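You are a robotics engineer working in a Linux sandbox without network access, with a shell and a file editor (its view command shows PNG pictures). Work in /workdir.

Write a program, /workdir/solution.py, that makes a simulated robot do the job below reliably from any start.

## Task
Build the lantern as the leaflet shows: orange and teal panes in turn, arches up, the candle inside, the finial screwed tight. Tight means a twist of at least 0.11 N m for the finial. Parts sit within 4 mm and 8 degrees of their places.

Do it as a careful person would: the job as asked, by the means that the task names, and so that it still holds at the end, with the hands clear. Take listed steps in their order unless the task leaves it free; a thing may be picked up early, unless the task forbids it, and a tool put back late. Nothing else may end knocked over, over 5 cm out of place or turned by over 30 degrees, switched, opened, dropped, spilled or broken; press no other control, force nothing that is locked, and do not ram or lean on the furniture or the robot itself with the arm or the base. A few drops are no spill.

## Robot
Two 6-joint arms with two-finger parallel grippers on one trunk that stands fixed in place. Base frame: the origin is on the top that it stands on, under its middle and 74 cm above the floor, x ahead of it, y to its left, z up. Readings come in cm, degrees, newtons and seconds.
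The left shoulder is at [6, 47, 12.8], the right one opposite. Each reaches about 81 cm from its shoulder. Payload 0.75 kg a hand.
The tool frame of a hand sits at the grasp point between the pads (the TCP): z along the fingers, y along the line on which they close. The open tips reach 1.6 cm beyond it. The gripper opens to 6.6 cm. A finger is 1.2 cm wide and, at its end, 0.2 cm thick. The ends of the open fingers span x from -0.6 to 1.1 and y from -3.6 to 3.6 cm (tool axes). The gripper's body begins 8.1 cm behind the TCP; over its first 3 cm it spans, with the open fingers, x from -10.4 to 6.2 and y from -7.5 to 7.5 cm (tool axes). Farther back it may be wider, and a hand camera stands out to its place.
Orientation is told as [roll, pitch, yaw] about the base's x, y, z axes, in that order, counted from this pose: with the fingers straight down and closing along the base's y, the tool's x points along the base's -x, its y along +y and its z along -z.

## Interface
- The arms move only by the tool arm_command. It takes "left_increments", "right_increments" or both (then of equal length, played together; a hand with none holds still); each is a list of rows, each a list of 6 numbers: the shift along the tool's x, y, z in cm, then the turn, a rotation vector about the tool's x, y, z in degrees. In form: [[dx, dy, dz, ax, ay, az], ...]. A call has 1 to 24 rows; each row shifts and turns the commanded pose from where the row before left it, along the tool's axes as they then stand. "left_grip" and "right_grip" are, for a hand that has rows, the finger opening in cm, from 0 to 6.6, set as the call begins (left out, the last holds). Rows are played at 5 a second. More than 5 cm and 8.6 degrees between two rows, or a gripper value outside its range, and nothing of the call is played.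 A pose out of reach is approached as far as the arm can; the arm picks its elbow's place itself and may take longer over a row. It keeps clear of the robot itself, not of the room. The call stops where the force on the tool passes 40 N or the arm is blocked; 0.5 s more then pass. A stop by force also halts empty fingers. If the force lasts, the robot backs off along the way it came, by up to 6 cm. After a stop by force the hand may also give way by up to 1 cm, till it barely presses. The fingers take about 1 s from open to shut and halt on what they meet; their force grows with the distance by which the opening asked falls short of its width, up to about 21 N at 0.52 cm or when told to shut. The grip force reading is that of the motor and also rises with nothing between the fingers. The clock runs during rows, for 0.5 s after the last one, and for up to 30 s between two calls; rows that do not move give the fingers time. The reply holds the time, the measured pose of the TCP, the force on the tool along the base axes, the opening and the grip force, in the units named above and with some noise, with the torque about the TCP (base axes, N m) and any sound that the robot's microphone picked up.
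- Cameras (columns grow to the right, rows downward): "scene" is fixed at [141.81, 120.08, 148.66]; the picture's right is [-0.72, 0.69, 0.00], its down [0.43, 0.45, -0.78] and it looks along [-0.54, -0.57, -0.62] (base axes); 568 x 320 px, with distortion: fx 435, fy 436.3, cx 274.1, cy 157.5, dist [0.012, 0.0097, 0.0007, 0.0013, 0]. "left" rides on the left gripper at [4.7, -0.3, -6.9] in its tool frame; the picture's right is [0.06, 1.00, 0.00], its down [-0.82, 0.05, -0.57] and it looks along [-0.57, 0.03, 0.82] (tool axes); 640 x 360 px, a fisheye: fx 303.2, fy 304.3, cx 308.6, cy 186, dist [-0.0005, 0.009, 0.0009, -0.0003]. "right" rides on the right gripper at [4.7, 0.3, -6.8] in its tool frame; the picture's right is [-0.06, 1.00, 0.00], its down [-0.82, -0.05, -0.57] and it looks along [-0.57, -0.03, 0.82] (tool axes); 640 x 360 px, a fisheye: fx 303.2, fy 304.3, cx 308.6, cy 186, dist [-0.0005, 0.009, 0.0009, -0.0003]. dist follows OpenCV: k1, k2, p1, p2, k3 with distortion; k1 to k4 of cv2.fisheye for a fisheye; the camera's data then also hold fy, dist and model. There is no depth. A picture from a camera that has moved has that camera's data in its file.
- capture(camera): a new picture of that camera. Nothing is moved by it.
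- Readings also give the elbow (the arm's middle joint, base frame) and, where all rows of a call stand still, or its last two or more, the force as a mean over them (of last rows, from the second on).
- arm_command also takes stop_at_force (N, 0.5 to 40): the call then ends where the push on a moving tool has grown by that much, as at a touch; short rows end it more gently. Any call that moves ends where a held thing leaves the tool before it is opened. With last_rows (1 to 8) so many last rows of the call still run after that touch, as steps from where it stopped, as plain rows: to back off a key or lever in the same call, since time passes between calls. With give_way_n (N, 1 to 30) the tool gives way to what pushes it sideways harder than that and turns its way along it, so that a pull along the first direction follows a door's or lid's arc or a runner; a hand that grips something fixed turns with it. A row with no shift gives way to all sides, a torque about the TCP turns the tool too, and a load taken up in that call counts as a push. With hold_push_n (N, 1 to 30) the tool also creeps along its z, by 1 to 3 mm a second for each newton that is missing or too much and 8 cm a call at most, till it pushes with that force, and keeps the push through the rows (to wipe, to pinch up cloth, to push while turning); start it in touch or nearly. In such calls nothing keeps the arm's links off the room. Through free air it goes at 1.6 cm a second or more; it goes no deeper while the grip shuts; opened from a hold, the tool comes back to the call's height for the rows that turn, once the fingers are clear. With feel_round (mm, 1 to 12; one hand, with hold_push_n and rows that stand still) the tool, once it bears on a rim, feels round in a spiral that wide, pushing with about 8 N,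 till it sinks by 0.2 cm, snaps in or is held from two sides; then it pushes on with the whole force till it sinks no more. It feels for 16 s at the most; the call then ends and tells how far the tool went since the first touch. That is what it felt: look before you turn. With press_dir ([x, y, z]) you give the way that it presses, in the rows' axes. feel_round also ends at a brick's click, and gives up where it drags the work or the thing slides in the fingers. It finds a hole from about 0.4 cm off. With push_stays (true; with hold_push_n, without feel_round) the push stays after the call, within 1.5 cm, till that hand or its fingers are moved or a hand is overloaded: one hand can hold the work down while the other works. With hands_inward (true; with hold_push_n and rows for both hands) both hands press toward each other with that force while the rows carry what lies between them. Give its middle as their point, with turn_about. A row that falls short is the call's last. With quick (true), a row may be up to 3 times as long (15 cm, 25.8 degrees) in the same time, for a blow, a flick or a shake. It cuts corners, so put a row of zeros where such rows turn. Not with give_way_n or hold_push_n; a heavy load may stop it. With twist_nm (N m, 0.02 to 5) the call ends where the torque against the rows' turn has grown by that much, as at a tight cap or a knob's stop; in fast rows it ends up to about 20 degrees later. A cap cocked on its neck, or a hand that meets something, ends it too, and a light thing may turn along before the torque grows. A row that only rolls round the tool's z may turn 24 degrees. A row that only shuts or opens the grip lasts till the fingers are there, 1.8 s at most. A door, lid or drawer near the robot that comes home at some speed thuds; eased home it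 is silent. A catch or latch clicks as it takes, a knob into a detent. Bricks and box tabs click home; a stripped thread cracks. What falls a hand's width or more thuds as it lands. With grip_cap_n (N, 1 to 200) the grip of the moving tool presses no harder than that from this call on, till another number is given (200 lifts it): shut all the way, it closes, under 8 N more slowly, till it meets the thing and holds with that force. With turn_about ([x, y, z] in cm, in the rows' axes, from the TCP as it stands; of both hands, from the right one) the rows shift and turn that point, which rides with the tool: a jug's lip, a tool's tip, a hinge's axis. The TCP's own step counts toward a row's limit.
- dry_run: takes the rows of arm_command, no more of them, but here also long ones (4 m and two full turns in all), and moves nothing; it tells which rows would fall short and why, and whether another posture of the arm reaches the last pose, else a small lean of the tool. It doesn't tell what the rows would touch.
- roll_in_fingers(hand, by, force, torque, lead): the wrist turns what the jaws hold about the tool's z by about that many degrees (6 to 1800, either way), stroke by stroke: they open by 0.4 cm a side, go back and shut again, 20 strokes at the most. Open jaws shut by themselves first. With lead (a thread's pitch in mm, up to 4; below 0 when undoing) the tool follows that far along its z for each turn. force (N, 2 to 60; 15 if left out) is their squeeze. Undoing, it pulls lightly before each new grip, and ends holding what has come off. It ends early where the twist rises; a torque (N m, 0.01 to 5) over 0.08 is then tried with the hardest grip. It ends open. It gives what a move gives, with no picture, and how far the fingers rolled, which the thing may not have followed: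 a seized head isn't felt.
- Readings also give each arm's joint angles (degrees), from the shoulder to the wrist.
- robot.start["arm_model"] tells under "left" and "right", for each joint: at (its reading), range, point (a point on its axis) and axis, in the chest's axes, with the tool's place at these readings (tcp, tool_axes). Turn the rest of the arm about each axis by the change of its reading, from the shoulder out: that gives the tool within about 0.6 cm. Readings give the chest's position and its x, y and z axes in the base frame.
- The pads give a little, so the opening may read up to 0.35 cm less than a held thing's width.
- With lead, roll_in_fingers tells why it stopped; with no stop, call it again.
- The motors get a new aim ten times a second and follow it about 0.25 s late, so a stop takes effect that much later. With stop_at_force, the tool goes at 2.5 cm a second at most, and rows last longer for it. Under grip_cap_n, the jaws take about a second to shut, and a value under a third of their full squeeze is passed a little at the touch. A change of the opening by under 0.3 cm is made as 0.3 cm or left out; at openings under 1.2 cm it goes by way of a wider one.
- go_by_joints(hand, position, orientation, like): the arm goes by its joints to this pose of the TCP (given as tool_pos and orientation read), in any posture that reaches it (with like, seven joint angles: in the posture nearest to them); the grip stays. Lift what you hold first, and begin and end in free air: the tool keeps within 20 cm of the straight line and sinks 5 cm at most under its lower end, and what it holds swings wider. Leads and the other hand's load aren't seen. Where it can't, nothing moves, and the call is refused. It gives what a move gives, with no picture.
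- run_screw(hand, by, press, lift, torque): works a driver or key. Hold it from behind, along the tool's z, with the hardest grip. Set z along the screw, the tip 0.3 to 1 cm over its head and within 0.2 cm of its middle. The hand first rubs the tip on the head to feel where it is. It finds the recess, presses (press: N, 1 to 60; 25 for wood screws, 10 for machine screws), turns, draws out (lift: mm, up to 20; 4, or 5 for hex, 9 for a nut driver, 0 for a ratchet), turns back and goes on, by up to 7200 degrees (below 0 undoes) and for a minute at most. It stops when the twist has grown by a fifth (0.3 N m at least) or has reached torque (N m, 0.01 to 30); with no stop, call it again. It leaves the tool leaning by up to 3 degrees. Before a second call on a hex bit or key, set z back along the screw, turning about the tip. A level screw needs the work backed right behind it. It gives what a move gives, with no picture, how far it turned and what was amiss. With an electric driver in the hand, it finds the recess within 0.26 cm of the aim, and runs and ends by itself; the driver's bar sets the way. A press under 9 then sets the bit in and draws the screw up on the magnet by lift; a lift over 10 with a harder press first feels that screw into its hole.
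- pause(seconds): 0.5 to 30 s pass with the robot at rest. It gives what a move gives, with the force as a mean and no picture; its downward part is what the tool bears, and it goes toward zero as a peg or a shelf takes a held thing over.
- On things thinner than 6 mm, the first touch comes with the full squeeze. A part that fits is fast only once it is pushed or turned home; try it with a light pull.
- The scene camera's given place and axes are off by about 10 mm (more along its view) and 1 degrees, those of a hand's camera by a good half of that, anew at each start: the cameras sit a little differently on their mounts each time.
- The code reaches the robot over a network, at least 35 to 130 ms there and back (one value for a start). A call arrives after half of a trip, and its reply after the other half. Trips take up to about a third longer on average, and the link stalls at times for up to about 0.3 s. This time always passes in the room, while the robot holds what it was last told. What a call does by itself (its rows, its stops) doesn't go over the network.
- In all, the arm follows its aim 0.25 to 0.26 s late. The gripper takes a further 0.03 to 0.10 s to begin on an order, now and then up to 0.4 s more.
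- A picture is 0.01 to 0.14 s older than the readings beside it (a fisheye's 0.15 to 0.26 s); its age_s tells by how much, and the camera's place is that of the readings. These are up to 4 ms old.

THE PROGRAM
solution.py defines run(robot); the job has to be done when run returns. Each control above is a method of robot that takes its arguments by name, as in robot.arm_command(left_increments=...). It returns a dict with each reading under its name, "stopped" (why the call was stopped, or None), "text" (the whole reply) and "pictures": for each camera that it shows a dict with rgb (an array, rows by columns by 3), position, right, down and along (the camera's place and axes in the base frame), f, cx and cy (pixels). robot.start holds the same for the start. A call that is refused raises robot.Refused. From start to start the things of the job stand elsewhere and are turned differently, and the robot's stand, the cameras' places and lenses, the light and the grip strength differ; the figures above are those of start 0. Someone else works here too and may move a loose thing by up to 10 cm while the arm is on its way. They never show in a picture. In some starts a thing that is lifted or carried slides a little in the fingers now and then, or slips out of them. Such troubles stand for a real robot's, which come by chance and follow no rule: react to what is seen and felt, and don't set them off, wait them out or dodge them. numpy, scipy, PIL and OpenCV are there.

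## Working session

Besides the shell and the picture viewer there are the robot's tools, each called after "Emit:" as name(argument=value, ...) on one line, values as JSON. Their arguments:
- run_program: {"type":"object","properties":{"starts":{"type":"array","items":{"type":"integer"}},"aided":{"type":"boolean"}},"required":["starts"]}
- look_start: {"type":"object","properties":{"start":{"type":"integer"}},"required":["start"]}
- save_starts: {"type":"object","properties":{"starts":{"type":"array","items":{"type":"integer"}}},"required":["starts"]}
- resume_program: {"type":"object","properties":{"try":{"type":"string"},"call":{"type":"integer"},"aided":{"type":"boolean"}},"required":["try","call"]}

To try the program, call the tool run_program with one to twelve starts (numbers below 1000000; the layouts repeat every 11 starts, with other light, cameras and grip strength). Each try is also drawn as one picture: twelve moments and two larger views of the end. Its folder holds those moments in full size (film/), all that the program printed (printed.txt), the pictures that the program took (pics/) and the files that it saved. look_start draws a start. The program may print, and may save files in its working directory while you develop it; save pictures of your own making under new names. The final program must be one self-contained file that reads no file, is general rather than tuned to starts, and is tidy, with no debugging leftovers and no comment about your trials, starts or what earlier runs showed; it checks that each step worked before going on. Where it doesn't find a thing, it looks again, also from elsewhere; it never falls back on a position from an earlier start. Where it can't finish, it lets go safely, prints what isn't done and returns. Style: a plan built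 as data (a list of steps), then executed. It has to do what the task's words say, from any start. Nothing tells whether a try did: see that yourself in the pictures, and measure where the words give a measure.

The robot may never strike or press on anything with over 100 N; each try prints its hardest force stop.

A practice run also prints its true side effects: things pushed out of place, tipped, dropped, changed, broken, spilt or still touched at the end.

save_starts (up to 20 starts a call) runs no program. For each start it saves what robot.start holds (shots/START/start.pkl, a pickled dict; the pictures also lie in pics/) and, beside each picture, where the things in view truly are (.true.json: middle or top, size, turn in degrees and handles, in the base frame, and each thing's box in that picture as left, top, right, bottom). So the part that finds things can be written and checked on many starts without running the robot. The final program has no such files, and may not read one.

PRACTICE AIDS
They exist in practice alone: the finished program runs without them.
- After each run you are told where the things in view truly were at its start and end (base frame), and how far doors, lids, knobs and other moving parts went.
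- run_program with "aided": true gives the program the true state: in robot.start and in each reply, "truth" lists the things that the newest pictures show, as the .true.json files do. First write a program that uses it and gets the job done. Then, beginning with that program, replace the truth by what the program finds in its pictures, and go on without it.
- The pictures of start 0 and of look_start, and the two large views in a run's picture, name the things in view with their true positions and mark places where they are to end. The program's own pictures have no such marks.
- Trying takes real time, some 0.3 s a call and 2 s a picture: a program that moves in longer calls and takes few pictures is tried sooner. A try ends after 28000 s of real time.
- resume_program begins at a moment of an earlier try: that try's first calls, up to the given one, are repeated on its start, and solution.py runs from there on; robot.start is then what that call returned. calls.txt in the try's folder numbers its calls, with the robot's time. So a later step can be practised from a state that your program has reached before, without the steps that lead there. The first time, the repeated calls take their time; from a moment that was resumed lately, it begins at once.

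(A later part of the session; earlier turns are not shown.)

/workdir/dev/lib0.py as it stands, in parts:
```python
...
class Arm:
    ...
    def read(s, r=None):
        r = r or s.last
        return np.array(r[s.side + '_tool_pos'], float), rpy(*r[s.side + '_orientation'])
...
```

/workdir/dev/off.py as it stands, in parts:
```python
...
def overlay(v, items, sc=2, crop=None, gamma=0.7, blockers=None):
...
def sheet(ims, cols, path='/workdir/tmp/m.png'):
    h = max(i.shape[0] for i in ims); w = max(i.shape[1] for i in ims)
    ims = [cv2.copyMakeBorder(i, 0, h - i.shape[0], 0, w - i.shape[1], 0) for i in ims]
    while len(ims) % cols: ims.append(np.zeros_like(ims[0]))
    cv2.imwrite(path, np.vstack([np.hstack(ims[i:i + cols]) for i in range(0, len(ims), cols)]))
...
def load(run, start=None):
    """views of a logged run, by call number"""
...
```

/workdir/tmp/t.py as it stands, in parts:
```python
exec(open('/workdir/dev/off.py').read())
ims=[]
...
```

```bash
cd /workdir && cat src/i_steps.py dev/log.py dev/main.py dev/build.sh dev/off.py
```

```text
# ----------------------------------------------------------------------------
# The steps of the leaflet
# ----------------------------------------------------------------------------

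ROOF_SEAT = 12.6
STROKE = 150                               # the last joint turns this far either way
TIGHT = 0.25                               # N m as read; up to 0.08 of it is the wrist's own friction


class Builder(Hands):
    def base_goal(self):
        """Where the base should stand for each arm to reach its seats; None if it stands well enough."""
        others, rim = Obstacles(self.solids(self.base)), outline(hexagon(9, 0.5), 2.0, 0.01)[:, :3]
        panes, posts = (self.arm_for(thing).shoulder * [1, 1, 0] for thing in (self.rack, self.block))
        now, moves = level(self.base.pose), grid(span(6, 0.5), span(12, 0.5), [0.0])
        centres, turns, costs = now[:3, 3] + moves, span(27, 3), []
        reach = (np.maximum(np.linalg.norm(panes - centres, axis=1) - 46.5, 0) ** 2
                 + np.maximum(np.linalg.norm(posts - centres, axis=1) - 50, 0) ** 2
                 + 9 * np.maximum(17 - centres[:, 0], 0) ** 2 + 0.04 * np.sum(moves ** 2, 1))
        towards = np.degrees(np.arctan2(*(panes - centres).T[1::-1]))
        for yaw in yaw_of(now) + turns:
            gaps = others.gaps((centres[:, None] + apply(turn(2, yaw), rim)).reshape(-1, 3)).reshape(len(moves), -1).min(1)
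            costs.append(reach + 25 * np.maximum(1.4 - gaps, 0) ** 2 + 0.03 * wrap(yaw - towards, 60) ** 2
                         + 0.001 * (yaw - yaw_of(now)) ** 2)
        i, j = np.unravel_index(np.argmin(costs), np.shape(costs))
        stay = costs[len(turns) // 2][len(moves) // 2]
        note("  goal", moves[j], turns[i], round(costs[i][j], 1), round(stay, 1))
        return shift(*moves[j]) @ now @ turn(2, turns[i]) if stay > costs[i][j] + 3 else None

    def set_base(self):
        """Slide the base by its middle ring to where both arms reach it."""
        for attempt in range(4):
            goal = self.base_goal()
            if goal is None:
                return
            arm = self.arm_for(self.base)
            yaw = 60 * arm.sign
            self.go(arm, hand_pose(*self.base.pose[:2, 3], 8, yaw), still=1, grip=6.2)
            if not self.sight(self.look(arm), self.base):
                self.seek(self.base)
                continue
            grasp = hand_pose(0, 0, 1.3, yaw - yaw_of(self.base.pose))
            arm.settle(shift(z=2) @ self.base.pose @ grasp, across=0.15, along=0.5, tries=2)
            arm.settle(self.base.pose @ grasp, across=0.25, along=0.3, tries=2)
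            note("  ring", arm.grip(0))
            if abs(arm.width - 4.74) < 0.4:
                grasp = inverse(self.base.pose) @ arm.pose
                goal = goal @ inverse(level(self.base.pose)) @ self.base.pose
                for push in range(3):
                    arm.move(goal @ grasp, pace=1.0, learn=0.3)
                    if np.linalg.norm((goal @ grasp - arm.pose)[:2, 3]) < 0.4:
                        break
                arm.relax()
                self.base.pose = level(arm.pose @ inverse(grasp))
                note("  slid", push, to_vector(inverse(goal) @ self.base.pose))
            arm.grip(6.2)
            arm.move(shift(z=7) @ arm.pose, still=1)
            if not self.sight(self.look(arm), self.base):
                self.seek(self.base)

    def add_candle(self):
        self.add(self.candle, None, CANDLE_KIND, "candle", [upright(0, 0, 0.8, yaw) for yaw in range(0, 360, 30)])

    def add_post(self):
        """The next post goes into the free socket farthest from the arm, so that none is in the way later."""
        shoulder = self.arm_for(self.block).shoulder
        socket = max((k for k in range(6) if ("post", k) not in self.base.parts),
                     key=lambda k: np.linalg.norm((self.base.pose @ SOCKETS[k])[:3, 3] - shoulder))
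        key = max(self.block.parts, key=lambda k: np.linalg.norm(self.block.pose_of(k)[:3, 3] - shoulder))
        self.add(self.block, key, POST_KIND, ("post", socket), [SOCKETS[socket] @ turn(2, 120 * k) for k in range(3)])

    def add_pane(self, colour):
        """Orange panes go into the even slots, teal ones into the odd."""
        slot = next(k for k in range(colour == "teal", 6, 2) if ("pane", k) not in self.base.parts)
        key = min((k for k in self.rack.parts if self.colours[k] == colour), key=lambda k: abs(self.rack.pose_of(k)[1, 3]))
        self.add(self.rack, key, PANE_KIND, ("pane", slot), [SLOTS[slot], SLOTS[slot] @ turn(2, 180)])

    def add_roof(self):
        """The roof hides the lantern from the hand that holds it, so the empty hand looks first."""
        seats = [upright(0, 0, ROOF_SEAT, 60 * k) for k in range(6)]
        for attempt in range(3):
            arm = self.arm_for(self.roof)
            grasp, seat = self.choose_grasp(arm, self.roof, None, ROOF_KIND, seats)
            self.go(arm, self.base.pose @ seat @ shift(z=ROOF_KIND.depth + 0.9) @ grasp, still=1, grip=ROOF_KIND.opening)
            if self.sight(self.look(arm), self.base):
                break
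            self.seek(self.base)
        fit = self.add(self.roof, None, ROOF_KIND, "roof", seats)
        self.tallest = ROOF_SEAT + ROOF_KIND.height

    def bring_finial_near(self):
        """Where the hand can only take the finial aslant, set it down where it can take it from straight above."""
        seats = [upright(0, 0, ROOF_SEAT + COLLAR_TOP, yaw) for yaw in range(0, 360, 30)]
        arm = self.arm_for(self.finial)
        if self.best_grasp(arm, self.finial, None, FINIAL_KIND, seats, [0])[0] is not None:
            return
        spots = grid(np.arange(10, 31), -arm.sign * np.arange(12, 30), [1.0])
        spots = spots[np.hypot(*(spots - arm.shoulder)[:, :2].T) > 27]
        spot = spots[Obstacles(self.solids(self.finial)).gaps(spots).argmax()]
        places = [inverse(self.base.pose) @ upright(*spot[:2], 0, yaw) for yaw in range(0, 360, 30)]
        arm, place = self.fetch(self.finial, None, FINIAL_KIND, places)
        self.go(arm, self.carrying(arm, place, 1.5))
        self.sink(arm, place, 0.3)
        self.sink(arm, place, -0.3)
        self.finial.pose = level(arm.pose @ arm.load.held)
        self.let_go(arm, FINIAL_KIND)

    def add_finial(self):
        self.bring_finial_near()
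        seats = [upright(0, 0, ROOF_SEAT + COLLAR_TOP, yaw) for yaw in range(0, 360, 30)]
        arm, seat = self.fetch(self.finial, None, FINIAL_KIND, seats, [0])
        self.line_up(arm, seat, (0, 0), True)
        self.sink(arm, seat, 0.4)
        self.sink(arm, seat, 0.0)
        view = self.look(arm)
        self.sight(view, self.base, self.see_load(view, arm.load))
        note("  on stud", self.offset(arm, seat))
        self.screw(arm, seat)
        self.let_go(arm, FINIAL_KIND)
        self.tallest = seat[2, 3] + FINIAL_KIND.height
        self.check(arm, FINIAL_KIND, "finial", seat)

    def twist(self, arm):
        return abs(arm.reply[arm.side + "_torque"][2])

    def screw(self, arm, seat):
        """Turn the finial stroke by stroke till the twist rises, then degree by degree till it is tight."""
        arm.spin(-STROKE)
        for stroke in range(16):
            while arm.sign * arm.aim[5] < STROKE - 1:
                angle = arm.sign * arm.aim[5]
                if arm.spin(min(angle + 90, STROKE), 4.0, twist_nm=0.1) and self.twist(arm) < 0.12:
                    continue
                note("  rises", stroke, arm.q[5].round(1), arm.reply[arm.side + "_torque"], arm.reply["stopped"])
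                for step in range(12):
                    if self.twist(arm) > TIGHT:
                        return
                    arm.spin(min(arm.sign * arm.aim[5] + 1.2, STROKE + 15))
                    note("   ", arm.q[5].round(1), arm.reply[arm.side + "_torque"])
            arm.grip(3.8)
            arm.spin(-STROKE)
            T = self.base.pose @ seat
            arm.settle(T @ shift(z=0.3) @ FINIAL_KIND.grasp(yaw_of(inverse(T) @ arm.pose @ DOWN), 0), across=0.1, along=0.3, tries=3)
            note("  stroke", stroke, arm.grip(0))
            if abs(arm.width - FINIAL_KIND.width) > 0.4:
                raise Trouble("the finial has left its stud")
        raise Trouble("the finial does not get tight")

    def straighten_roof(self):
        """Tightening may turn the roof on the posts; turn it back by its collar."""
        arm = min(self.arms, key=lambda a: abs(a.pose[1, 3]))
        seat = self.base.parts["roof"][1]
        for attempt in range(1):
            yaw = 60 * arm.sign
            x, y, _ = self.base.pose[:3, 3] - polar(9, yaw)
            self.go(arm, hand_pose(x, y, self.tallest + 1.5, yaw), still=1)
            view = self.look(arm)
            roof = view.search(ROOF, self.base.pose @ seat, changes(yaw=(28, 2)), [0.5, 0.5, 0.5, 1, 1, 5])
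            rest = Thing("lantern", BASE, 60, {k: v for k, v in self.base.parts.items() if k not in ("roof", "finial")})
            body = view.fit(rest.shape(), self.base.pose, [0.5, 0.5, 0.5, 1, 1, 2], moved_solids(roof.pose, ROOF.solids, 0.1))
            note("  roof", round(roof.share, 2), round(body.share, 2), body.count, to_vector(inverse(body.pose @ seat) @ roof.pose))

    def clear_hands(self):
        for arm in self.arms:
            self.park(arm)


PLAN = [("look round", Builder.survey, ()),
        ("set the base", Builder.set_base, ()),
        ("the candle", Builder.add_candle, ()),
        *[("post %d" % n, Builder.add_post, ()) for n in range(1, 7)],
        *[("%s pane %d" % (colour, n), Builder.add_pane, (colour,)) for colour in ("orange", "teal") for n in (1, 2, 3)],
        ("the roof", Builder.add_roof, ()),
        ("the finial", Builder.add_finial, ()),
        ("straighten the roof", Builder.straighten_roof, ()),
        ("clear the hands", Builder.clear_hands, ())]


# ---- development harness ----
import pickle, copy, traceback, time
np.set_printoptions(suppress=True, precision=2, linewidth=170)
LOG = dict(calls=[], views=[], states=[])
class Proxy:
    def __init__(s, robot, first=0): s._r, s.n, s.last = robot, first, robot.start; s.start, s.Refused = robot.start, robot.Refused
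    def __getattr__(s, name):
        def call(**kw):
            r = getattr(s._r, name)(**kw); s.n += 1
            LOG['calls'].append((s.n, name, kw, {k: v for k, v in r.items() if k != 'pictures'}))
            s.last = r
            if r.get('stopped'): note('  STOPPED', r['stopped'])
            odd = [l for l in r['text'].split('\n') if l and not l.startswith(('left', 'right', 'time', 'chest', 'truth'))]
            if odd and name != 'capture': LOG.setdefault('odd', []).append((s.n, odd))
            return r
        return call
_init, _fit = View.__init__, View.fit
def _init2(self, picture, arm):
    _init(self, picture, arm)
    self.rec = dict(n=getattr(arm.robot, 'n', 0), side=arm.side, q=self.q, width=self.width, errors=arm.errors.copy(), eye=arm.eye.copy(), fits=[], shoulder=arm.shoulder,
                    pic={k: v for k, v in picture.items() if k != 'rgb'}, truth=getattr(arm.robot, 'last', {}).get('truth'))
    LOG['views'].append(self.rec)
def _fit2(self, shape, T, *a, **k):
    f = _fit(self, shape, T, *a, **k)
    name = [n for n, s in globals().items() if s is shape]
    self.rec['fits'].append((name[0] if name else getattr(shape, 'name', None), inverse(self.camera) @ f.pose, f.share, f.count))
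    return f
View.__init__, View.fit = _init2, _fit2
def dump(): pickle.dump(LOG, open('log.pkl', 'wb')); open('notes.txt', 'w').write('\n'.join(NOTES) + '\n')
def note(*words): NOTES.append(('%d' % CUR[0].n) + ' '.join(str(w) for w in words))
CUR = []
def _plain(o, memo):
    if isinstance(o, (Arm, Thing, Builder)):
        if id(o) not in memo:
            memo[id(o)] = d = {'__cls': type(o).__name__}; d.update({k: _plain(v, memo) for k, v in o.__dict__.items()})
        return memo[id(o)]
    if isinstance(o, Proxy): return '__robot'
    if isinstance(o, (Shape, Kind)): return '__g' + [n for n, g in globals().items() if g is o][0]
    if isinstance(o, (list, tuple)): return type(o)(_plain(x, memo) for x in o)
    if isinstance(o, dict): return {k: _plain(v, memo) for k, v in o.items() if k != 'pictures'}
    if isinstance(o, View): return None
    return o
def _rich(o, memo, robot):
    if isinstance(o, dict) and '__cls' in o:
        if id(o) not in memo:
            c = globals()[o['__cls']]; memo[id(o)] = x = c.__new__(c); x.__dict__.update({k: _rich(v, memo, robot) for k, v in o.items() if k != '__cls'})
        return memo[id(o)]
    if isinstance(o, str) and o == '__robot': return robot
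    if isinstance(o, str) and o.startswith('__g'): return globals()[o[3:]]
    if isinstance(o, (list, tuple)): return type(o)(_rich(x, memo, robot) for x in o)
    if isinstance(o, dict): return {k: _rich(v, memo, robot) for k, v in o.items()}
    return o
def save(b, tag):
    LOG['states'].append((b.robot.n, tag, pickle.dumps(_plain(b, {})))); NOTES.append('== state %d %s t=%.0f' % (b.robot.n, tag, max(a.reply['time'] for a in b.arms)))
def restore(robot, run, n, start='*'):
    import glob
    S = pickle.load(open(glob.glob('/workdir/runs/%03d_start%s/log.pkl' % (run, start))[0], 'rb'))['states']; robot.n = n
    return _rich(pickle.loads([s for s in S if s[0] == n][-1][2]), {}, robot)
def truth(b, name, near=99):
    return [(t['centre'], t['yaw'], t['tilt'], t['foot_top_z']) for t in b.robot.last.get('truth', []) if name in t['name'] and abs(t['centre'][1]) < near]
def extra(arm): return [l for l in arm.reply['text'].split('\n') if not l.startswith(('left_', 'right_', 'time', 'chest', 'left joints', 'right joints'))]
def run(robot):
    robot = Proxy(robot); CUR[:] = [robot]; LOG['start'] = dict(robot.start, pictures={k: {a: c for a, c in p.items() if a != 'rgb'} for k, p in robot.start['pictures'].items()})
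    try: main(robot)
    except Exception: note(traceback.format_exc()); print([n for n in NOTES if '--' in n[:6]][-1], traceback.format_exc()[-260:])
    finally: dump()
def main(robot):
    b = Builder(robot); go_on(b, 0)
def go_on(b, first):
    for k, (name, step, args) in list(enumerate(PLAN))[first:]:
        note('--', name); step(b, *args); b.step = k; save(b, name)
    print('DONE')
#!/bin/bash
cd /workdir; cat src/a_geom.py src/a_dev.py src/[b-y]_*.py dev/log.py dev/main.py $1 > solution.py; python -c "import ast;ast.parse(open('solution.py').read())"
import os
if os.path.exists('/workdir/tmp/m.png'): os.remove('/workdir/tmp/m.png')
import glob, pickle, copy, json, sys, os
for _f in sorted(glob.glob('/workdir/src/[a-y]_*.py')): exec(compile(open(_f).read(), _f, 'exec'))
def note(*a): print(*a)
np.set_printoptions(suppress=True, precision=3, linewidth=160)
class FakeRobot:
    def __init__(s, start): s.start = start
def shots(n): return pickle.load(open('/workdir/shots/%d/start.pkl' % n, 'rb'))
def old_views(run, start):
    rb = FakeRobot(shots(start)); arms = {s: Arm(rb, s) for s in ('left', 'right')}; V = {}
    for n, r in pickle.load(open('/workdir/runs/%s/log.pkl' % run, 'rb')):
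        side = list(r['pictures'])[0]; arms[side].take(r['move']); V[n] = View(r['pictures'][side], arms[side]); V[n].truth = r.get('truth')
    return arms, V
def overlay(v, items, sc=2, crop=None, gamma=0.7, blockers=None):
    im = cv2.resize(np.clip(255 * (v.rgb[:, :, ::-1] / 255.) ** gamma, 0, 255).astype(np.uint8), None, fx=sc, fy=sc, interpolation=cv2.INTER_CUBIC)
    allp = []
    for (shape, T), col in zip(items, [(0, 255, 0), (255, 0, 255), (255, 255, 0), (0, 0, 255)] * 9):
        E = v.visible(shape, T, v.fingers if blockers is None else blockers); uv = v.project(apply(T, E[:, :3])); allp.append(uv)
        for u in uv: cv2.circle(im, tuple(int(x) for x in ((u + .5) * sc - .5) * 16), 13, col, -1, cv2.LINE_AA, 4)
    if crop is not None:
        if len(crop) == 2:
            c = (np.vstack(allp).min(0) + np.vstack(allp).max(0)) / 2 if len(np.vstack(allp)) else np.array([320, 180])
            x0 = int(np.clip(c[0] - crop[0] / 2, 0, 640 - crop[0])); y0 = int(np.clip(c[1] - crop[1] / 2, 0, 360 - crop[1])); crop = (x0, y0, x0 + crop[0], y0 + crop[1])
        im = im[int(crop[1] * sc):int(crop[1] * sc) + int((crop[3] - crop[1]) * sc), int(crop[0] * sc):int(crop[0] * sc) + int((crop[2] - crop[0]) * sc)]
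    return im
def sheet(ims, cols, path='/workdir/tmp/m.png'):
    h = max(i.shape[0] for i in ims); w = max(i.shape[1] for i in ims)
    ims = [cv2.copyMakeBorder(i, 0, h - i.shape[0], 0, w - i.shape[1], 0) for i in ims]
    while len(ims) % cols: ims.append(np.zeros_like(ims[0]))
    cv2.imwrite(path, np.vstack([np.hstack(ims[i:i + cols]) for i in range(0, len(ims), cols)]))
def cal_views():
    arms, V = old_views('005_start4', 4)
    for s, (e, eye) in pickle.load(open('/workdir/tmp/cal4.pkl', 'rb')).items(): arms[s].errors, arms[s].eye = e, eye
    for v in V.values(): v.locate()
    return arms, V
def zoom(v, point, w, h, sc, items=(), gamma=0.7):
    c = v.project(np.array(point, float)); x0 = int(np.clip(c[0] - w / 2, 0, 640 - w)); y0 = int(np.clip(c[1] - h / 2, 0, 360 - h))
    return overlay(v, items, sc, (x0, y0, x0 + w, y0 + h), gamma)
def load(run, start=None):
    """views of a logged run, by call number"""
    run = glob.glob('/workdir/runs/%03d_start%s' % (run, '*' if start is None else start))[0]; L = pickle.load(open(run + '/log.pkl', 'rb')); rb = FakeRobot(shots(0))
    if L.get('start') and 'arm_model' in L['start'] and L['start']['pictures']: rb = FakeRobot(L['start'])
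    L['dir'] = run
    caps = [c[0] for c in L['calls'] if c[1] == 'capture']; allf = sorted(glob.glob(run + '/pics/*.png'), key=lambda f: int(os.path.basename(f).split('_')[0]))
    files = dict(zip(caps, allf[len(allf) - len(caps):]))
    class VS(dict):
        def __missing__(s, n):
            r = recs[n]; a = Arm(rb, r['side']); a.q, a.width, a.errors, a.eye = r['q'], r['width'], r['errors'], r['eye']
            if 'shoulder' in r: a.shoulder = r['shoulder']
            v = View(dict(r['pic'], rgb=cv2.imread(files[n] if n in files else '%s/pics/000_%s.png' % (run, r['side']))[:, :, ::-1].copy()), a); v.rec = r; s[n] = v
            return v
    recs = {r['n']: r for r in L['views']}; V = VS(); V.ns = sorted(recs); V.recs = recs
    return L, V
def fitted(v, last=True):
    F = [f for f in v.rec['fits'] if f[0] in globals()]
    best = {}
    for f in F: best[f[0], tuple(np.round((v.camera @ f[1])[:2, 3] / 2.5))] = f
    return [(globals()[f[0]], v.camera @ f[1]) for f in best.values()]
def show(V, ns, cols=2, sc=1.25, crop=None, fits=True):
    ims = []
    for n in ns:
        im = overlay(V[n], fitted(V[n]) if fits else [], sc, crop).copy()
        cv2.putText(im, '%d ' % n + ' '.join('%s %.2f' % (f[0], f[2]) for f in V[n].rec['fits'][-3:]), (3, 14), 0, 0.45, (0, 255, 255), 1); ims.append(im)
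    sheet(ims, cols)

def replay(run, start):
    """fresh arms and views (sharing the arms) of a logged run"""
    L, V = load(run, start); b = Builder(FakeRobot(L['start'])); arms = {a.side: a for a in b.arms}; out = []
    for r in L['views']:
        a = arms[r['side']]; a.q, a.width = r['q'], r['width']
        rgb = V[r['n']].rgb if r['n'] else cv2.imread('%s/pics/000_%s.png' % (L['dir'], r['side']))[:, :, ::-1].copy()
        v = View(dict(r['pic'], rgb=rgb), a); v.rec = r; out.append(v)
    tr = {}
    for r in L['views']:
        for t in r['truth'] or []: tr[t['name'], round(t['centre'][0]), round(t['centre'][1])] = t
    return b, out, list(tr.values())
def held_poses(L, V, kindname='PANE'):
    pass
```

```bash
cd /workdir && ls runs | tail -20; tail -42 runs/030_start202/notes.txt | cut -c1-150; ls tmp | head -50
```

```text
023_start4
024_start4
025_start4
026_start4
027_start4
028_start110
028_start111
028_start112
028_start113
028_start114
028_start115
028_start116
028_start117
028_start118
028_start119
028_start120
029_start202
029_start209
030_start202
030_start209
260  settled [ 0.11  0.2  11.21  0.19  0.1  -0.01]
261  sink 10.4 [ 0.04 -0.04 10.24  0.06  0.11 -0.06] 
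262  sink 7.8 [ 0.1   0.06  7.69  0.18 -0.22 -0.06] 
263  sink 5.2 [ 0.42 -0.2   6.02 -1.1  -1.11 -0.18] 
264  sink 5.2 [ 0.42 -0.3   6.03 -1.41 -1.3   0.11] 
267  held 0.83 101 [ 0.04 -0.01  0.1   0.14  0.31 -0.2 ]
269  held 0.86 105 [-0.    0.01 -0.   -0.09  0.    0.29]
269  sight base 0.86 544 [ 0.01  0.01 -0.03  0.03  0.04 -0.08]
271  settled [-0.2   0.02 11.17  0.12  0.13 -0.02]
272  sink 10.4 [-0.   -0.07 10.42  0.14  0.15 -0.13] 
273  sink 7.8 [ 0.14 -0.03  7.87 -0.08 -0.28 -0.1 ] 
274  sink 5.2 [ 0.52 -0.23  6.19 -0.82 -1.11 -0.12] 
275  sink 5.2 [ 0.5  -0.41  6.03 -1.6  -1.34 -0.3 ] 
278  held 0.82 103 [-0.64 -0.    0.31 -0.14 -1.07 -0.24]
280  held 0.73 89 [-0.   -0.02 -0.    0.38  0.   -0.14]
280  sight base 0.82 484 [-0.02  0.03  0.02  0.02  0.07  0.04]
284  settled [ 0.11 -0.23 11.27 -0.06  0.05 -0.13]
285  sink 10.4 [ 0.01 -0.03 10.29  0.11  0.16  0.21] 
286  sink 7.8 [-0.03  0.01  7.65  0.42  0.26 -0.04] 
287  sink 5.2 [ 0.26 -0.05  5.43 -0.12 -0.41  0.11] 
288  sink 2.6 [ 0.73 -0.84  5.32 -2.9  -2.43 -0.6 ] 
289  sink 2.6 [ 0.76 -1.04  5.31 -3.36 -2.51 -0.44] 
290Traceback (most recent call last):
  File "solution.py", line 1495, in run
    try: main(robot)
         ~~~~^^^^^^^
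  File "solution.py", line 1499, in main
    b = Builder(robot); go_on(b, 0)
                        ~~~~~^^^^^^
  File "solution.py", line 1502, in go_on
    note('--', name); step(b, *args); b.step = k; save(b, name)
                      ~~~~^^^^^^^^^^
  File "solution.py", line 1329, in add_pane
    self.add(self.rack, key, PANE_KIND, ("pane", slot), [SLOTS[slot], SLOTS[slot] @ turn(2, 180)])
    ~~~~~~~~^^^^^^^^^^^^^^^^^^^^^^^^^^^^^^^^^^^^^^^^^^^^^^^^^^^^^^^^^^^^^^^^^^^^^^^^^^^^^^^^^^^^^^
  File "solution.py", line 1251, in add
    self.insert(arm, seat)
    ~~~~~~~~~~~^^^^^^^^^^^
  File "solution.py", line 1235, in insert
    raise Trouble("the %s does not go into its place" % arm.load.kind.name)
<run_path>.Trouble: the pane does not go into its place

basecams.pkl
cal4.pkl
f1.txt
f2.txt
m.png
m2.png
scenes.png
src_old
t.py
```

```bash
cd /workdir && cat > tmp/v1.py <<'E'
exec(open('/workdir/dev/off.py').read())
ims=[]
for run,start in ((30,202),(30,209)):
    L,V=load(run,start)
    ns=[n for n in V.ns if n>(188 if start==202 else 198)]
    print(start,[(n,round(V.recs[n]['width'],1)) for n in ns])
    for n in ns[:6]:
        im=overlay(V[n],[],1.0,(160,0,480,360)).copy(); cv2.putText(im,'%d'%n,(3,14),0,.5,(0,255,255),1); ims.append(im)
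sheet(ims,6)
E
python tmp/v1.py
```

```text
202 [(191, 1.4), (196, 0.2), (198, 0.2), (207, 0.2), (209, 0.2), (220, 0.2), (222, 0.2), (231, 0.2), (233, 0.2), (241, 0.2), (243, 0.2), (255, 0.2), (257, 0.2), (267, 0.2), (269, 0.2), (278, 0.2), (280, 0.2)]
209 [(201, 1.4), (206, 0.2), (208, 0.2), (222, 1.4), (224, 1.4), (230, 0.2), (232, 0.2), (247, 0.2), (249, 0.2), (264, 0.2), (266, 0.2), (277, 0.2), (279, 0.2), (294, 0.2), (296, 0.2), (308, 0.2), (310, 0.2), (320, 0.2), (322, 0.2), (330, 0.2), (332, 0.2)]
```

View /workdir/tmp/m.png

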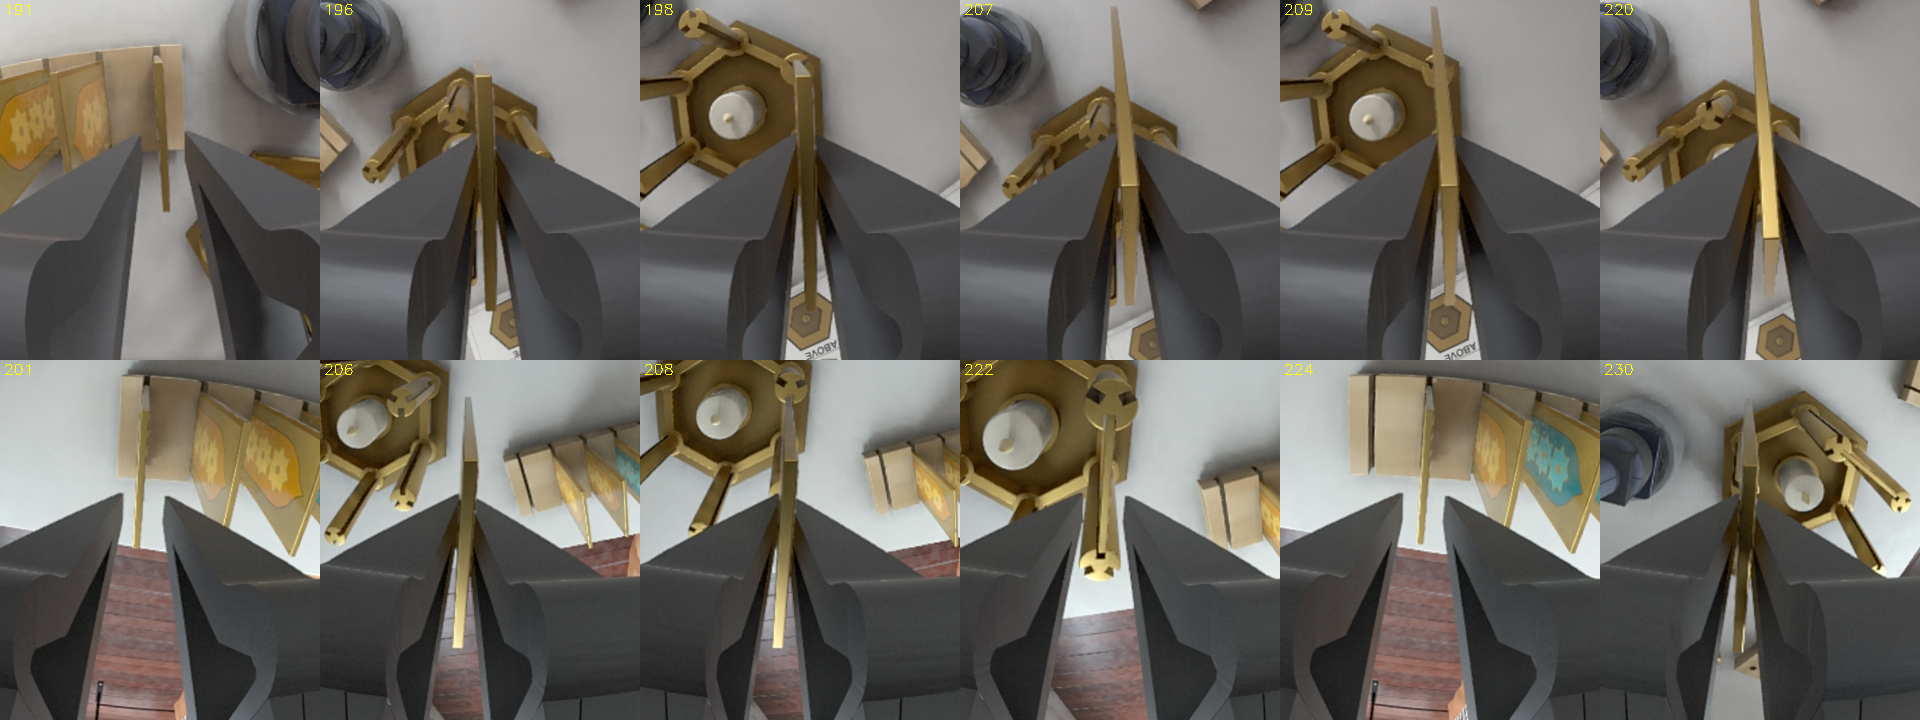

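```bash
cd /workdir && cat > tmp/v2.py <<'E'
exec(open('/workdir/dev/off.py').read())
L,V=load(30,202)
for n in (198,207):
    for t in V.recs[n]['truth']:
        if t['foot_top_z'][0]>5 or 'base' in t['name']: print(n,t)
print(L.get('odd',[])[:8])
for c in L['calls']:
    if 198<=c[0]<=206 and c[1]!='capture': print(c[0], c[3]['left_wrist_force'],c[3]['right_wrist_force'], c[3]['left_tool_pos'],c[3]['right_tool_pos'], c[3]['time'])
E
python tmp/v2.py; sed -n '/== state 188/,/^222/p' runs/030_start202/notes.txt | cut -c1-140; sed -n '/== state 198/,/^250/p' runs/030_start209/notes.txt | cut -c1-140
```

```text
198 {'name': 'lantern base', 'centre': [16.8, -1.5, 1.3], 'size': [18.0, 15.6, 2.6], 'yaw': -104.0, 'tilt': 0, 'foot_top_z': [0.0, 2.6]}
198 {'name': 'orange pane', 'centre': [20.4, 2.9, 19.4], 'size': [5.7, 0.3, 10.8], 'yaw': -45.0, 'tilt': 5, 'foot_top_z': [13.8, 25.0]}
207 {'name': 'lantern base', 'centre': [16.8, -1.5, 1.3], 'size': [18.0, 15.6, 2.6], 'yaw': -104.0, 'tilt': 0, 'foot_top_z': [0.0, 2.6]}
207 {'name': 'orange pane', 'centre': [11.9, 5.5, 21.1], 'size': [5.7, 0.3, 10.8], 'yaw': -44.0, 'tilt': 28, 'foot_top_z': [15.0, 27.2]}
[]
199 [4.0, -3.7, 0.9] [7.7, 20.4, 7.1] [27.3, 30.13, 27.62] [21.24, 2.02, 22.04] 339.7
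200 [3.2, -3.8, 1.3] [1.6, 4.2, -4.7] [27.3, 30.14, 27.62] [21.26, 2.07, 22.23] 340.5
201 [3.0, -2.9, 1.9] [7.2, 17.7, 4.1] [27.29, 30.15, 27.62] [21.28, 2.05, 22.44] 341.4
202 [3.2, -2.4, 1.3] [8.2, 19.5, 7.7] [27.29, 30.15, 27.62] [21.26, 1.91, 21.83] 342.6
203 [3.9, -2.6, 1.5] [4.7, 6.1, 15.9] [27.29, 30.16, 27.62] [21.39, 1.85, 21.45] 344.1
204 [2.2, -2.6, 2.2] [1.7, -11.9, 11.1] [27.29, 30.19, 27.61] [22.81, 1.51, 20.13] 345.6
205 [2.2, -2.0, 1.6] [-6.0, -16.2, -9.1] [27.29, 30.2, 27.62] [21.0, 2.09, 23.67] 347.4
206 [1.6, -2.3, -0.2] [4.9, 20.3, 7.1] [27.28, 30.21, 27.62] [13.4, 4.11, 23.84] 349.5
== state 188 post 6 t=321
188-- orange pane 1
188  grasp 8.0 [10, 180]
191  sight pane rack 0.78 562 [ 0.11  0.05 -0.02 -0.16 -0.16  0.22]
191  part 0.91 120 [-0.   -0.02 -0.03 -0.06  0.05  0.07]
194  width 0.2 [-0.04  0.06 -0.   -0.11  0.07  0.03]
196  held 0.91 139 [-0.26  0.06  0.09  0.24 -4.63 -0.23]
198  held 0.87 132 [-0.    0.02 -0.   -0.19 -0.    0.4 ]
198  sight base 0.87 703 [ 0.03 -0.03 -0.12 -0.04 -0.16 -0.15]
201  settled [-0.03 -0.   11.13  0.35 -0.06 -0.07]
202  sink 10.4 [-0.15  0.04 10.52 -0.05  0.08 -0.12] 
203  sink 7.8 [-0.07 -0.41 10.19 -2.49 -1.33 -0.55] 
204  sink 7.8 [-1.47 -1.06  8.85 -1.83 -0.52 -1.15] 
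207  held 0.58 77 [ 0.04 -0.02 -0.1   0.11 -0.83 -0.09]
209  held 0.6 70 [ 0.    0.   -0.    0.12 -0.    0.12]
209  sight base 0.87 688 [-0.05  0.05  0.01  0.04  0.07  0.04]
214  settled [ 0.11  0.1  11.3   0.2  -0.14  0.28]
215  sink 10.4 [-0.05 -0.01 10.6   0.01  0.19 -0.01] 
216  sink 7.8 [ 0.09 -0.26  9.9  -2.1  -1.44 -0.2 ] 
217  sink 7.8 [-0.85 -0.76  9.13 -2.1  -0.69 -0.91] 
220  held 0.67 74 [ 0.62  0.01  1.57 -0.06  0.43 -0.57]
222  held 0.6 68 [ 0.    0.   -0.   -0.17 -0.    0.1 ]
== state 198 post 6 t=322
198-- orange pane 1
198  grasp 3.4 [0, 0]
201  sight pane rack 0.72 566 [-0.05 -0.31  0.11  0.17  0.12  0.31]
201  part 0.74 99 [-0.05 -0.06 -0.02 -0.38  0.28 -0.01]
204  width 0.17 [-0.05 -0.07 -0.05  0.24 -0.19 -0.05]
206  held 0.87 132 [-0.07 -0.07 -0.    0.22 -0.33 -0.26]
208  held 0.79 119 [-0.    0.   -0.   -0.03  0.    0.42]
208  sight base 0.85 748 [-0.03  0.23 -0.08  0.56  0.1  -0.03]
213  settled [ 0.02 -0.02 11.29  0.03  0.01  0.01]
214  sink 10.4 [ 0.02 -0.03 10.22  0.11  0.07  0.02] 
215  sink 7.8 [ 0.02 -0.03  7.73  0.03  0.03  0.04] 
216  sink 5.2 [ 0.05 -0.02  5.36 -0.22 -0.14  0.43] 
217  sink 2.6 [0.07 0.03 2.6  0.04 0.02 0.22] 
218  sink 0.0 [ 0.08 -0.03  0.    0.15  0.07  0.1 ] 
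222  sight base 0.81 700 [ 0.   -0.1   0.06 -0.04 -0.05  0.07]
222  check 0.81 51 [-0.07 -0.    0.41 -0.17 -0.24 -0.04]
== state 222 orange pane 1 t=353
222-- orange pane 2
222  grasp 3.1 [0, 0]
224  sight pane rack 0.8 582 [ 0.05 -0.04 -0.05  0.04 -0.07 -0.19]
224  part 0.85 112 [-0.   -0.   -0.04 -0.05  0.05  0.51]
228  width 0.17 [ 0.02  0.05  0.   -0.07  0.06  0.09]
230  held 0.67 103 [ 0.17  0.04 -0.91 -0.29 -0.9  -0.45]
232  held 0.68 104 [ 0.   -0.01  0.    0.06  0.    0.01]
232  sight base 0.78 663 [ 0.02  0.08  0.01  0.05 -0.05  0.09]
237  settled [-0.01 -0.04 11.24  0.04  0.04 -0.03]
238  sink 10.4 [-0.06 -0.09 10.3   0.02  0.35  0.05] 
239  sink 7.8 [-0.05 -0.    7.87  0.09  0.04 -0.18] 
240  sink 5.2 [-0.06 -0.02  5.07  0.08 -0.06  0.01] 
241  sink 2.6 [-0.05  0.01  2.93  0.11 -0.47 -0.29] 
242  sink 2.6 [ 0.07  0.03  2.39  0.01 -0.46 -0.08] 
243  sink 0.0 [ 0.09  0.04  0.74  0.01 -0.76  0.13] 
244  sink 0.0 [ 0.12  0.02  0.73 -0.07 -1.    0.05] 
247  held 0.68 105 [ 0.    0.   -0.01 -0.09  0.02 -0.02]
249  held 0.54 82 [-0.   -0.    0.    0.08 -0.    0.04]
249  sight base 0.79 679 [ 0.02  0.   -0.01 -0.07 -0.06 -0.3 ]
254  settled [-0.12  0.04 11.16  0.15  0.29 -0.07]
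255  sink 10.4 [ 0.02  0.02 10.33  0.06  0.19 -0.05] 
256  sink 7.8 [-0.06  0.02  7.94  0.03  0.19  0.15] 
257  sink 5.2 [-0.11  0.    5.14  0.04  0.2   0.07] 
258  sink 2.6 [ 0.    0.03  3.06  0.04 -0.42  0.16] 
259  sink 2.6 [ 0.01  0.    2.5  -0.05 -0.46  0.22] 
260  sink 0.0 [ 0.02 -0.03  0.74 -0.11 -0.6  -0.08] 
261  sink 0.0 [ 0.12 -0.04  0.76 -0.14 -1.2   0.05] 
264  held 0.64 98 [-0.    0.01  0.02 -0.04  0.25  0.06]
266  held 0.52 79 [ 0.   -0.01  0.    0.17 -0.   -0.08]
266  sight base 0.79 675 [ 0.02 -0.04  0.05 -0.12 -0.01  0.08]
267  settled [ 0.09 -0.02 11.44 -0.13 -0.07 -0.18]
268  sink 10.4 [-0.05  0.05 10.31  0.07  0.31 -0.01] 
269  sink 7.8 [-0.05  0.02  7.71  0.03  0.41  0.19] 
270  sink 5.2 [-0.09  0.01  5.2   0.04  0.41  0.19] 
271  sink 2.6 [ 0.05  0.04  2.89  0.14 -0.3   0.09] 
272  sink 2.6 [ 0.11  0.02  2.5   0.04 -0.39  0.14] 
273  sink 0.0 [ 0.15 -0.02  0.71 -0.03 -0.68 -0.15] 
274  sink 0.0 [ 0.18 -0.03  0.67 -0.05 -0.96  0.06] 
277  held 0.68 104 [ 0.01  0.01 -0.02 -0.15  0.07  0.04]
279  held 0.54 82 [-0.   -0.01 -0.    0.24  0.   -0.06]
279  sight base 0.8 687 [-0.06 -0.06 -0.14 -0.03  0.09 -0.09]
284  settled [-0.11  0.15 11.18  0.14  0.24  0.02]
285  sink 10.4 [-0.02 -0.01 10.39  0.03  0.15  0.05] 
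286  sink 7.8 [-0.07 -0.01  7.95  0.    0.05  0.09] 
287  sink 5.2 [-0.06 -0.    5.09 -0.   -0.13  0.09] 
288  sink 2.6 [-0.02 -0.03  3.12 -0.1  -0.62  0.26] 
289  sink 2.6 [ 0.06 -0.01  2.59 -0.08 -0.74  0.03] 
290  sink 0.0 [ 0.09 -0.04  0.82 -0.05 -0.75  0.05] 
291  sink 0.0 [ 0.24 -0.05  0.83 -0.17 -1.24  0.15] 
294  held 0.69 105 [-0.01  0.01  0.04 -0.2   0.42  0.17]
296  held 0.62 96 [ 0.    0.   -0.   -0.16  0.   -0.12]
296  sight base 0.81 700 [ 0.08  0.11  0.04  0.23 -0.1   0.04]
298  settled [-0.1  -0.09 11.35  0.04  0.2   0.06]
299  sink 10.4 [ 0.01  0.03 10.28  0.11  0.25  0.08] 
300  sink 7.8 [-0.03  0.01  7.81 -0.02  0.07  0.16] 
301  sink 5.2 [ 0.02  0.06  5.44  0.09 -0.18  0.07] 
302  sink 2.6 [-0.03  0.05  2.94  0.01 -0.3   0.08] 
303  sink 2.6 [ 0.05  0.09  2.41  0.1  -0.65  0.27] 
304  sink 0.0 [ 0.21  0.07  0.77  0.03 -0.95  0.15] 
305  sink 0.0 [ 0.25  0.03  0.7  -0.08 -1.17  0.08] 
308  held 0.76 107 [-0.01  0.03  0.66 -0.65 -5.27 -0.25]
310  held 0.57 87 [-0.   -0.02 -0.    0.57  0.    0.15]
310  sight base 0.77 654 [ 0.01 -0.04  0.03 -0.18 -0.05 -0.02]
315  settled [ 0.13  0.2  11.11 -0.01  0.14 -0.14]
316  sink 10.4 [ 0.02  0.02 10.79 -0.07 -0.66  0.04] 
317  sink 10.4 [ 0.11  0.01 10.75 -0.09 -1.16  0.14] 
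320  held 0.77 118 [-0.29  0.01  0.16  0.07  7.39  0.1 ]
322  held 0.62 96 [ 0.   -0.    0.    0.05 -0.    0.11]
322  sight base 0.76 677 [-0.01 -0.01  0.01  0.08  0.02  0.12]
325  settled [-0.22  0.04 11.19  0.14  0.25  0.09]
326  sink 10.4 [ 0.06  0.02 10.91  0.03 -0.58 -0.19] 
327  sink 10.4 [ 0.33 -0.03 10.79 -0.14 -1.56 -0.22] 
330  held 0.74 114 [ 0.42 -0.01 -0.28 -0.19 -0.52 -0.33]
332  held 0.75 115 [ 0.   -0.01 -0.    0.21 -0.    0.08]
332  sight base 0.8 652 [-0.03  0.03  0.    0.06  0.1  -0.02]
337  settled [ 0.04 -0.13 11.47  0.07  0.02 -0.02]
338  sink 10.4 [ 0.19 -0.01 11.22 -0.09 -1.17 -0.02] 
339  sink 10.4 [ 0.37 -0.09 11.22 -0.22 -1.83 -0.06] 
340Traceback (most recent call last):
  File "solution.py", line 1495, in run
    try: main(robot)
         ~~~~^^^^^^^
  File "solution.py", line 1499, in main
    b = Builder(robot); go_on(b, 0)
                        ~~~~~^^^^^^
  File "solution.py", line 1502, in go_on
    note('--', name); step(b, *args); b.step = k; save(b, name)
                      ~~~~^^^^^^^^^^
  File "solution.py", line 1329, in add_pane
    self.add(self.rack, key, PANE_KIND, ("pane", slot), [SLOTS[slot], SLOTS[slot] @ turn(2, 180)])
    ~~~~~~~~^^^^^^^^^^^^^^^^^^^^^^^^^^^^^^^^^^^^^^^^^^^^^^^^^^^^^^^^^^^^^^^^^^^^^^^^^^^^^^^^^^^^^^
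  File "solution.py", line 1251, in add
    self.insert(arm, seat)
    ~~~~~~~~~~~^^^^^^^^^^^
  File "solution.py", line 1235, in insert
    raise Trouble("the %s does not go into its place" % arm.load.kind.name)
<run_path>.Trouble: the pane does not go into its place
```

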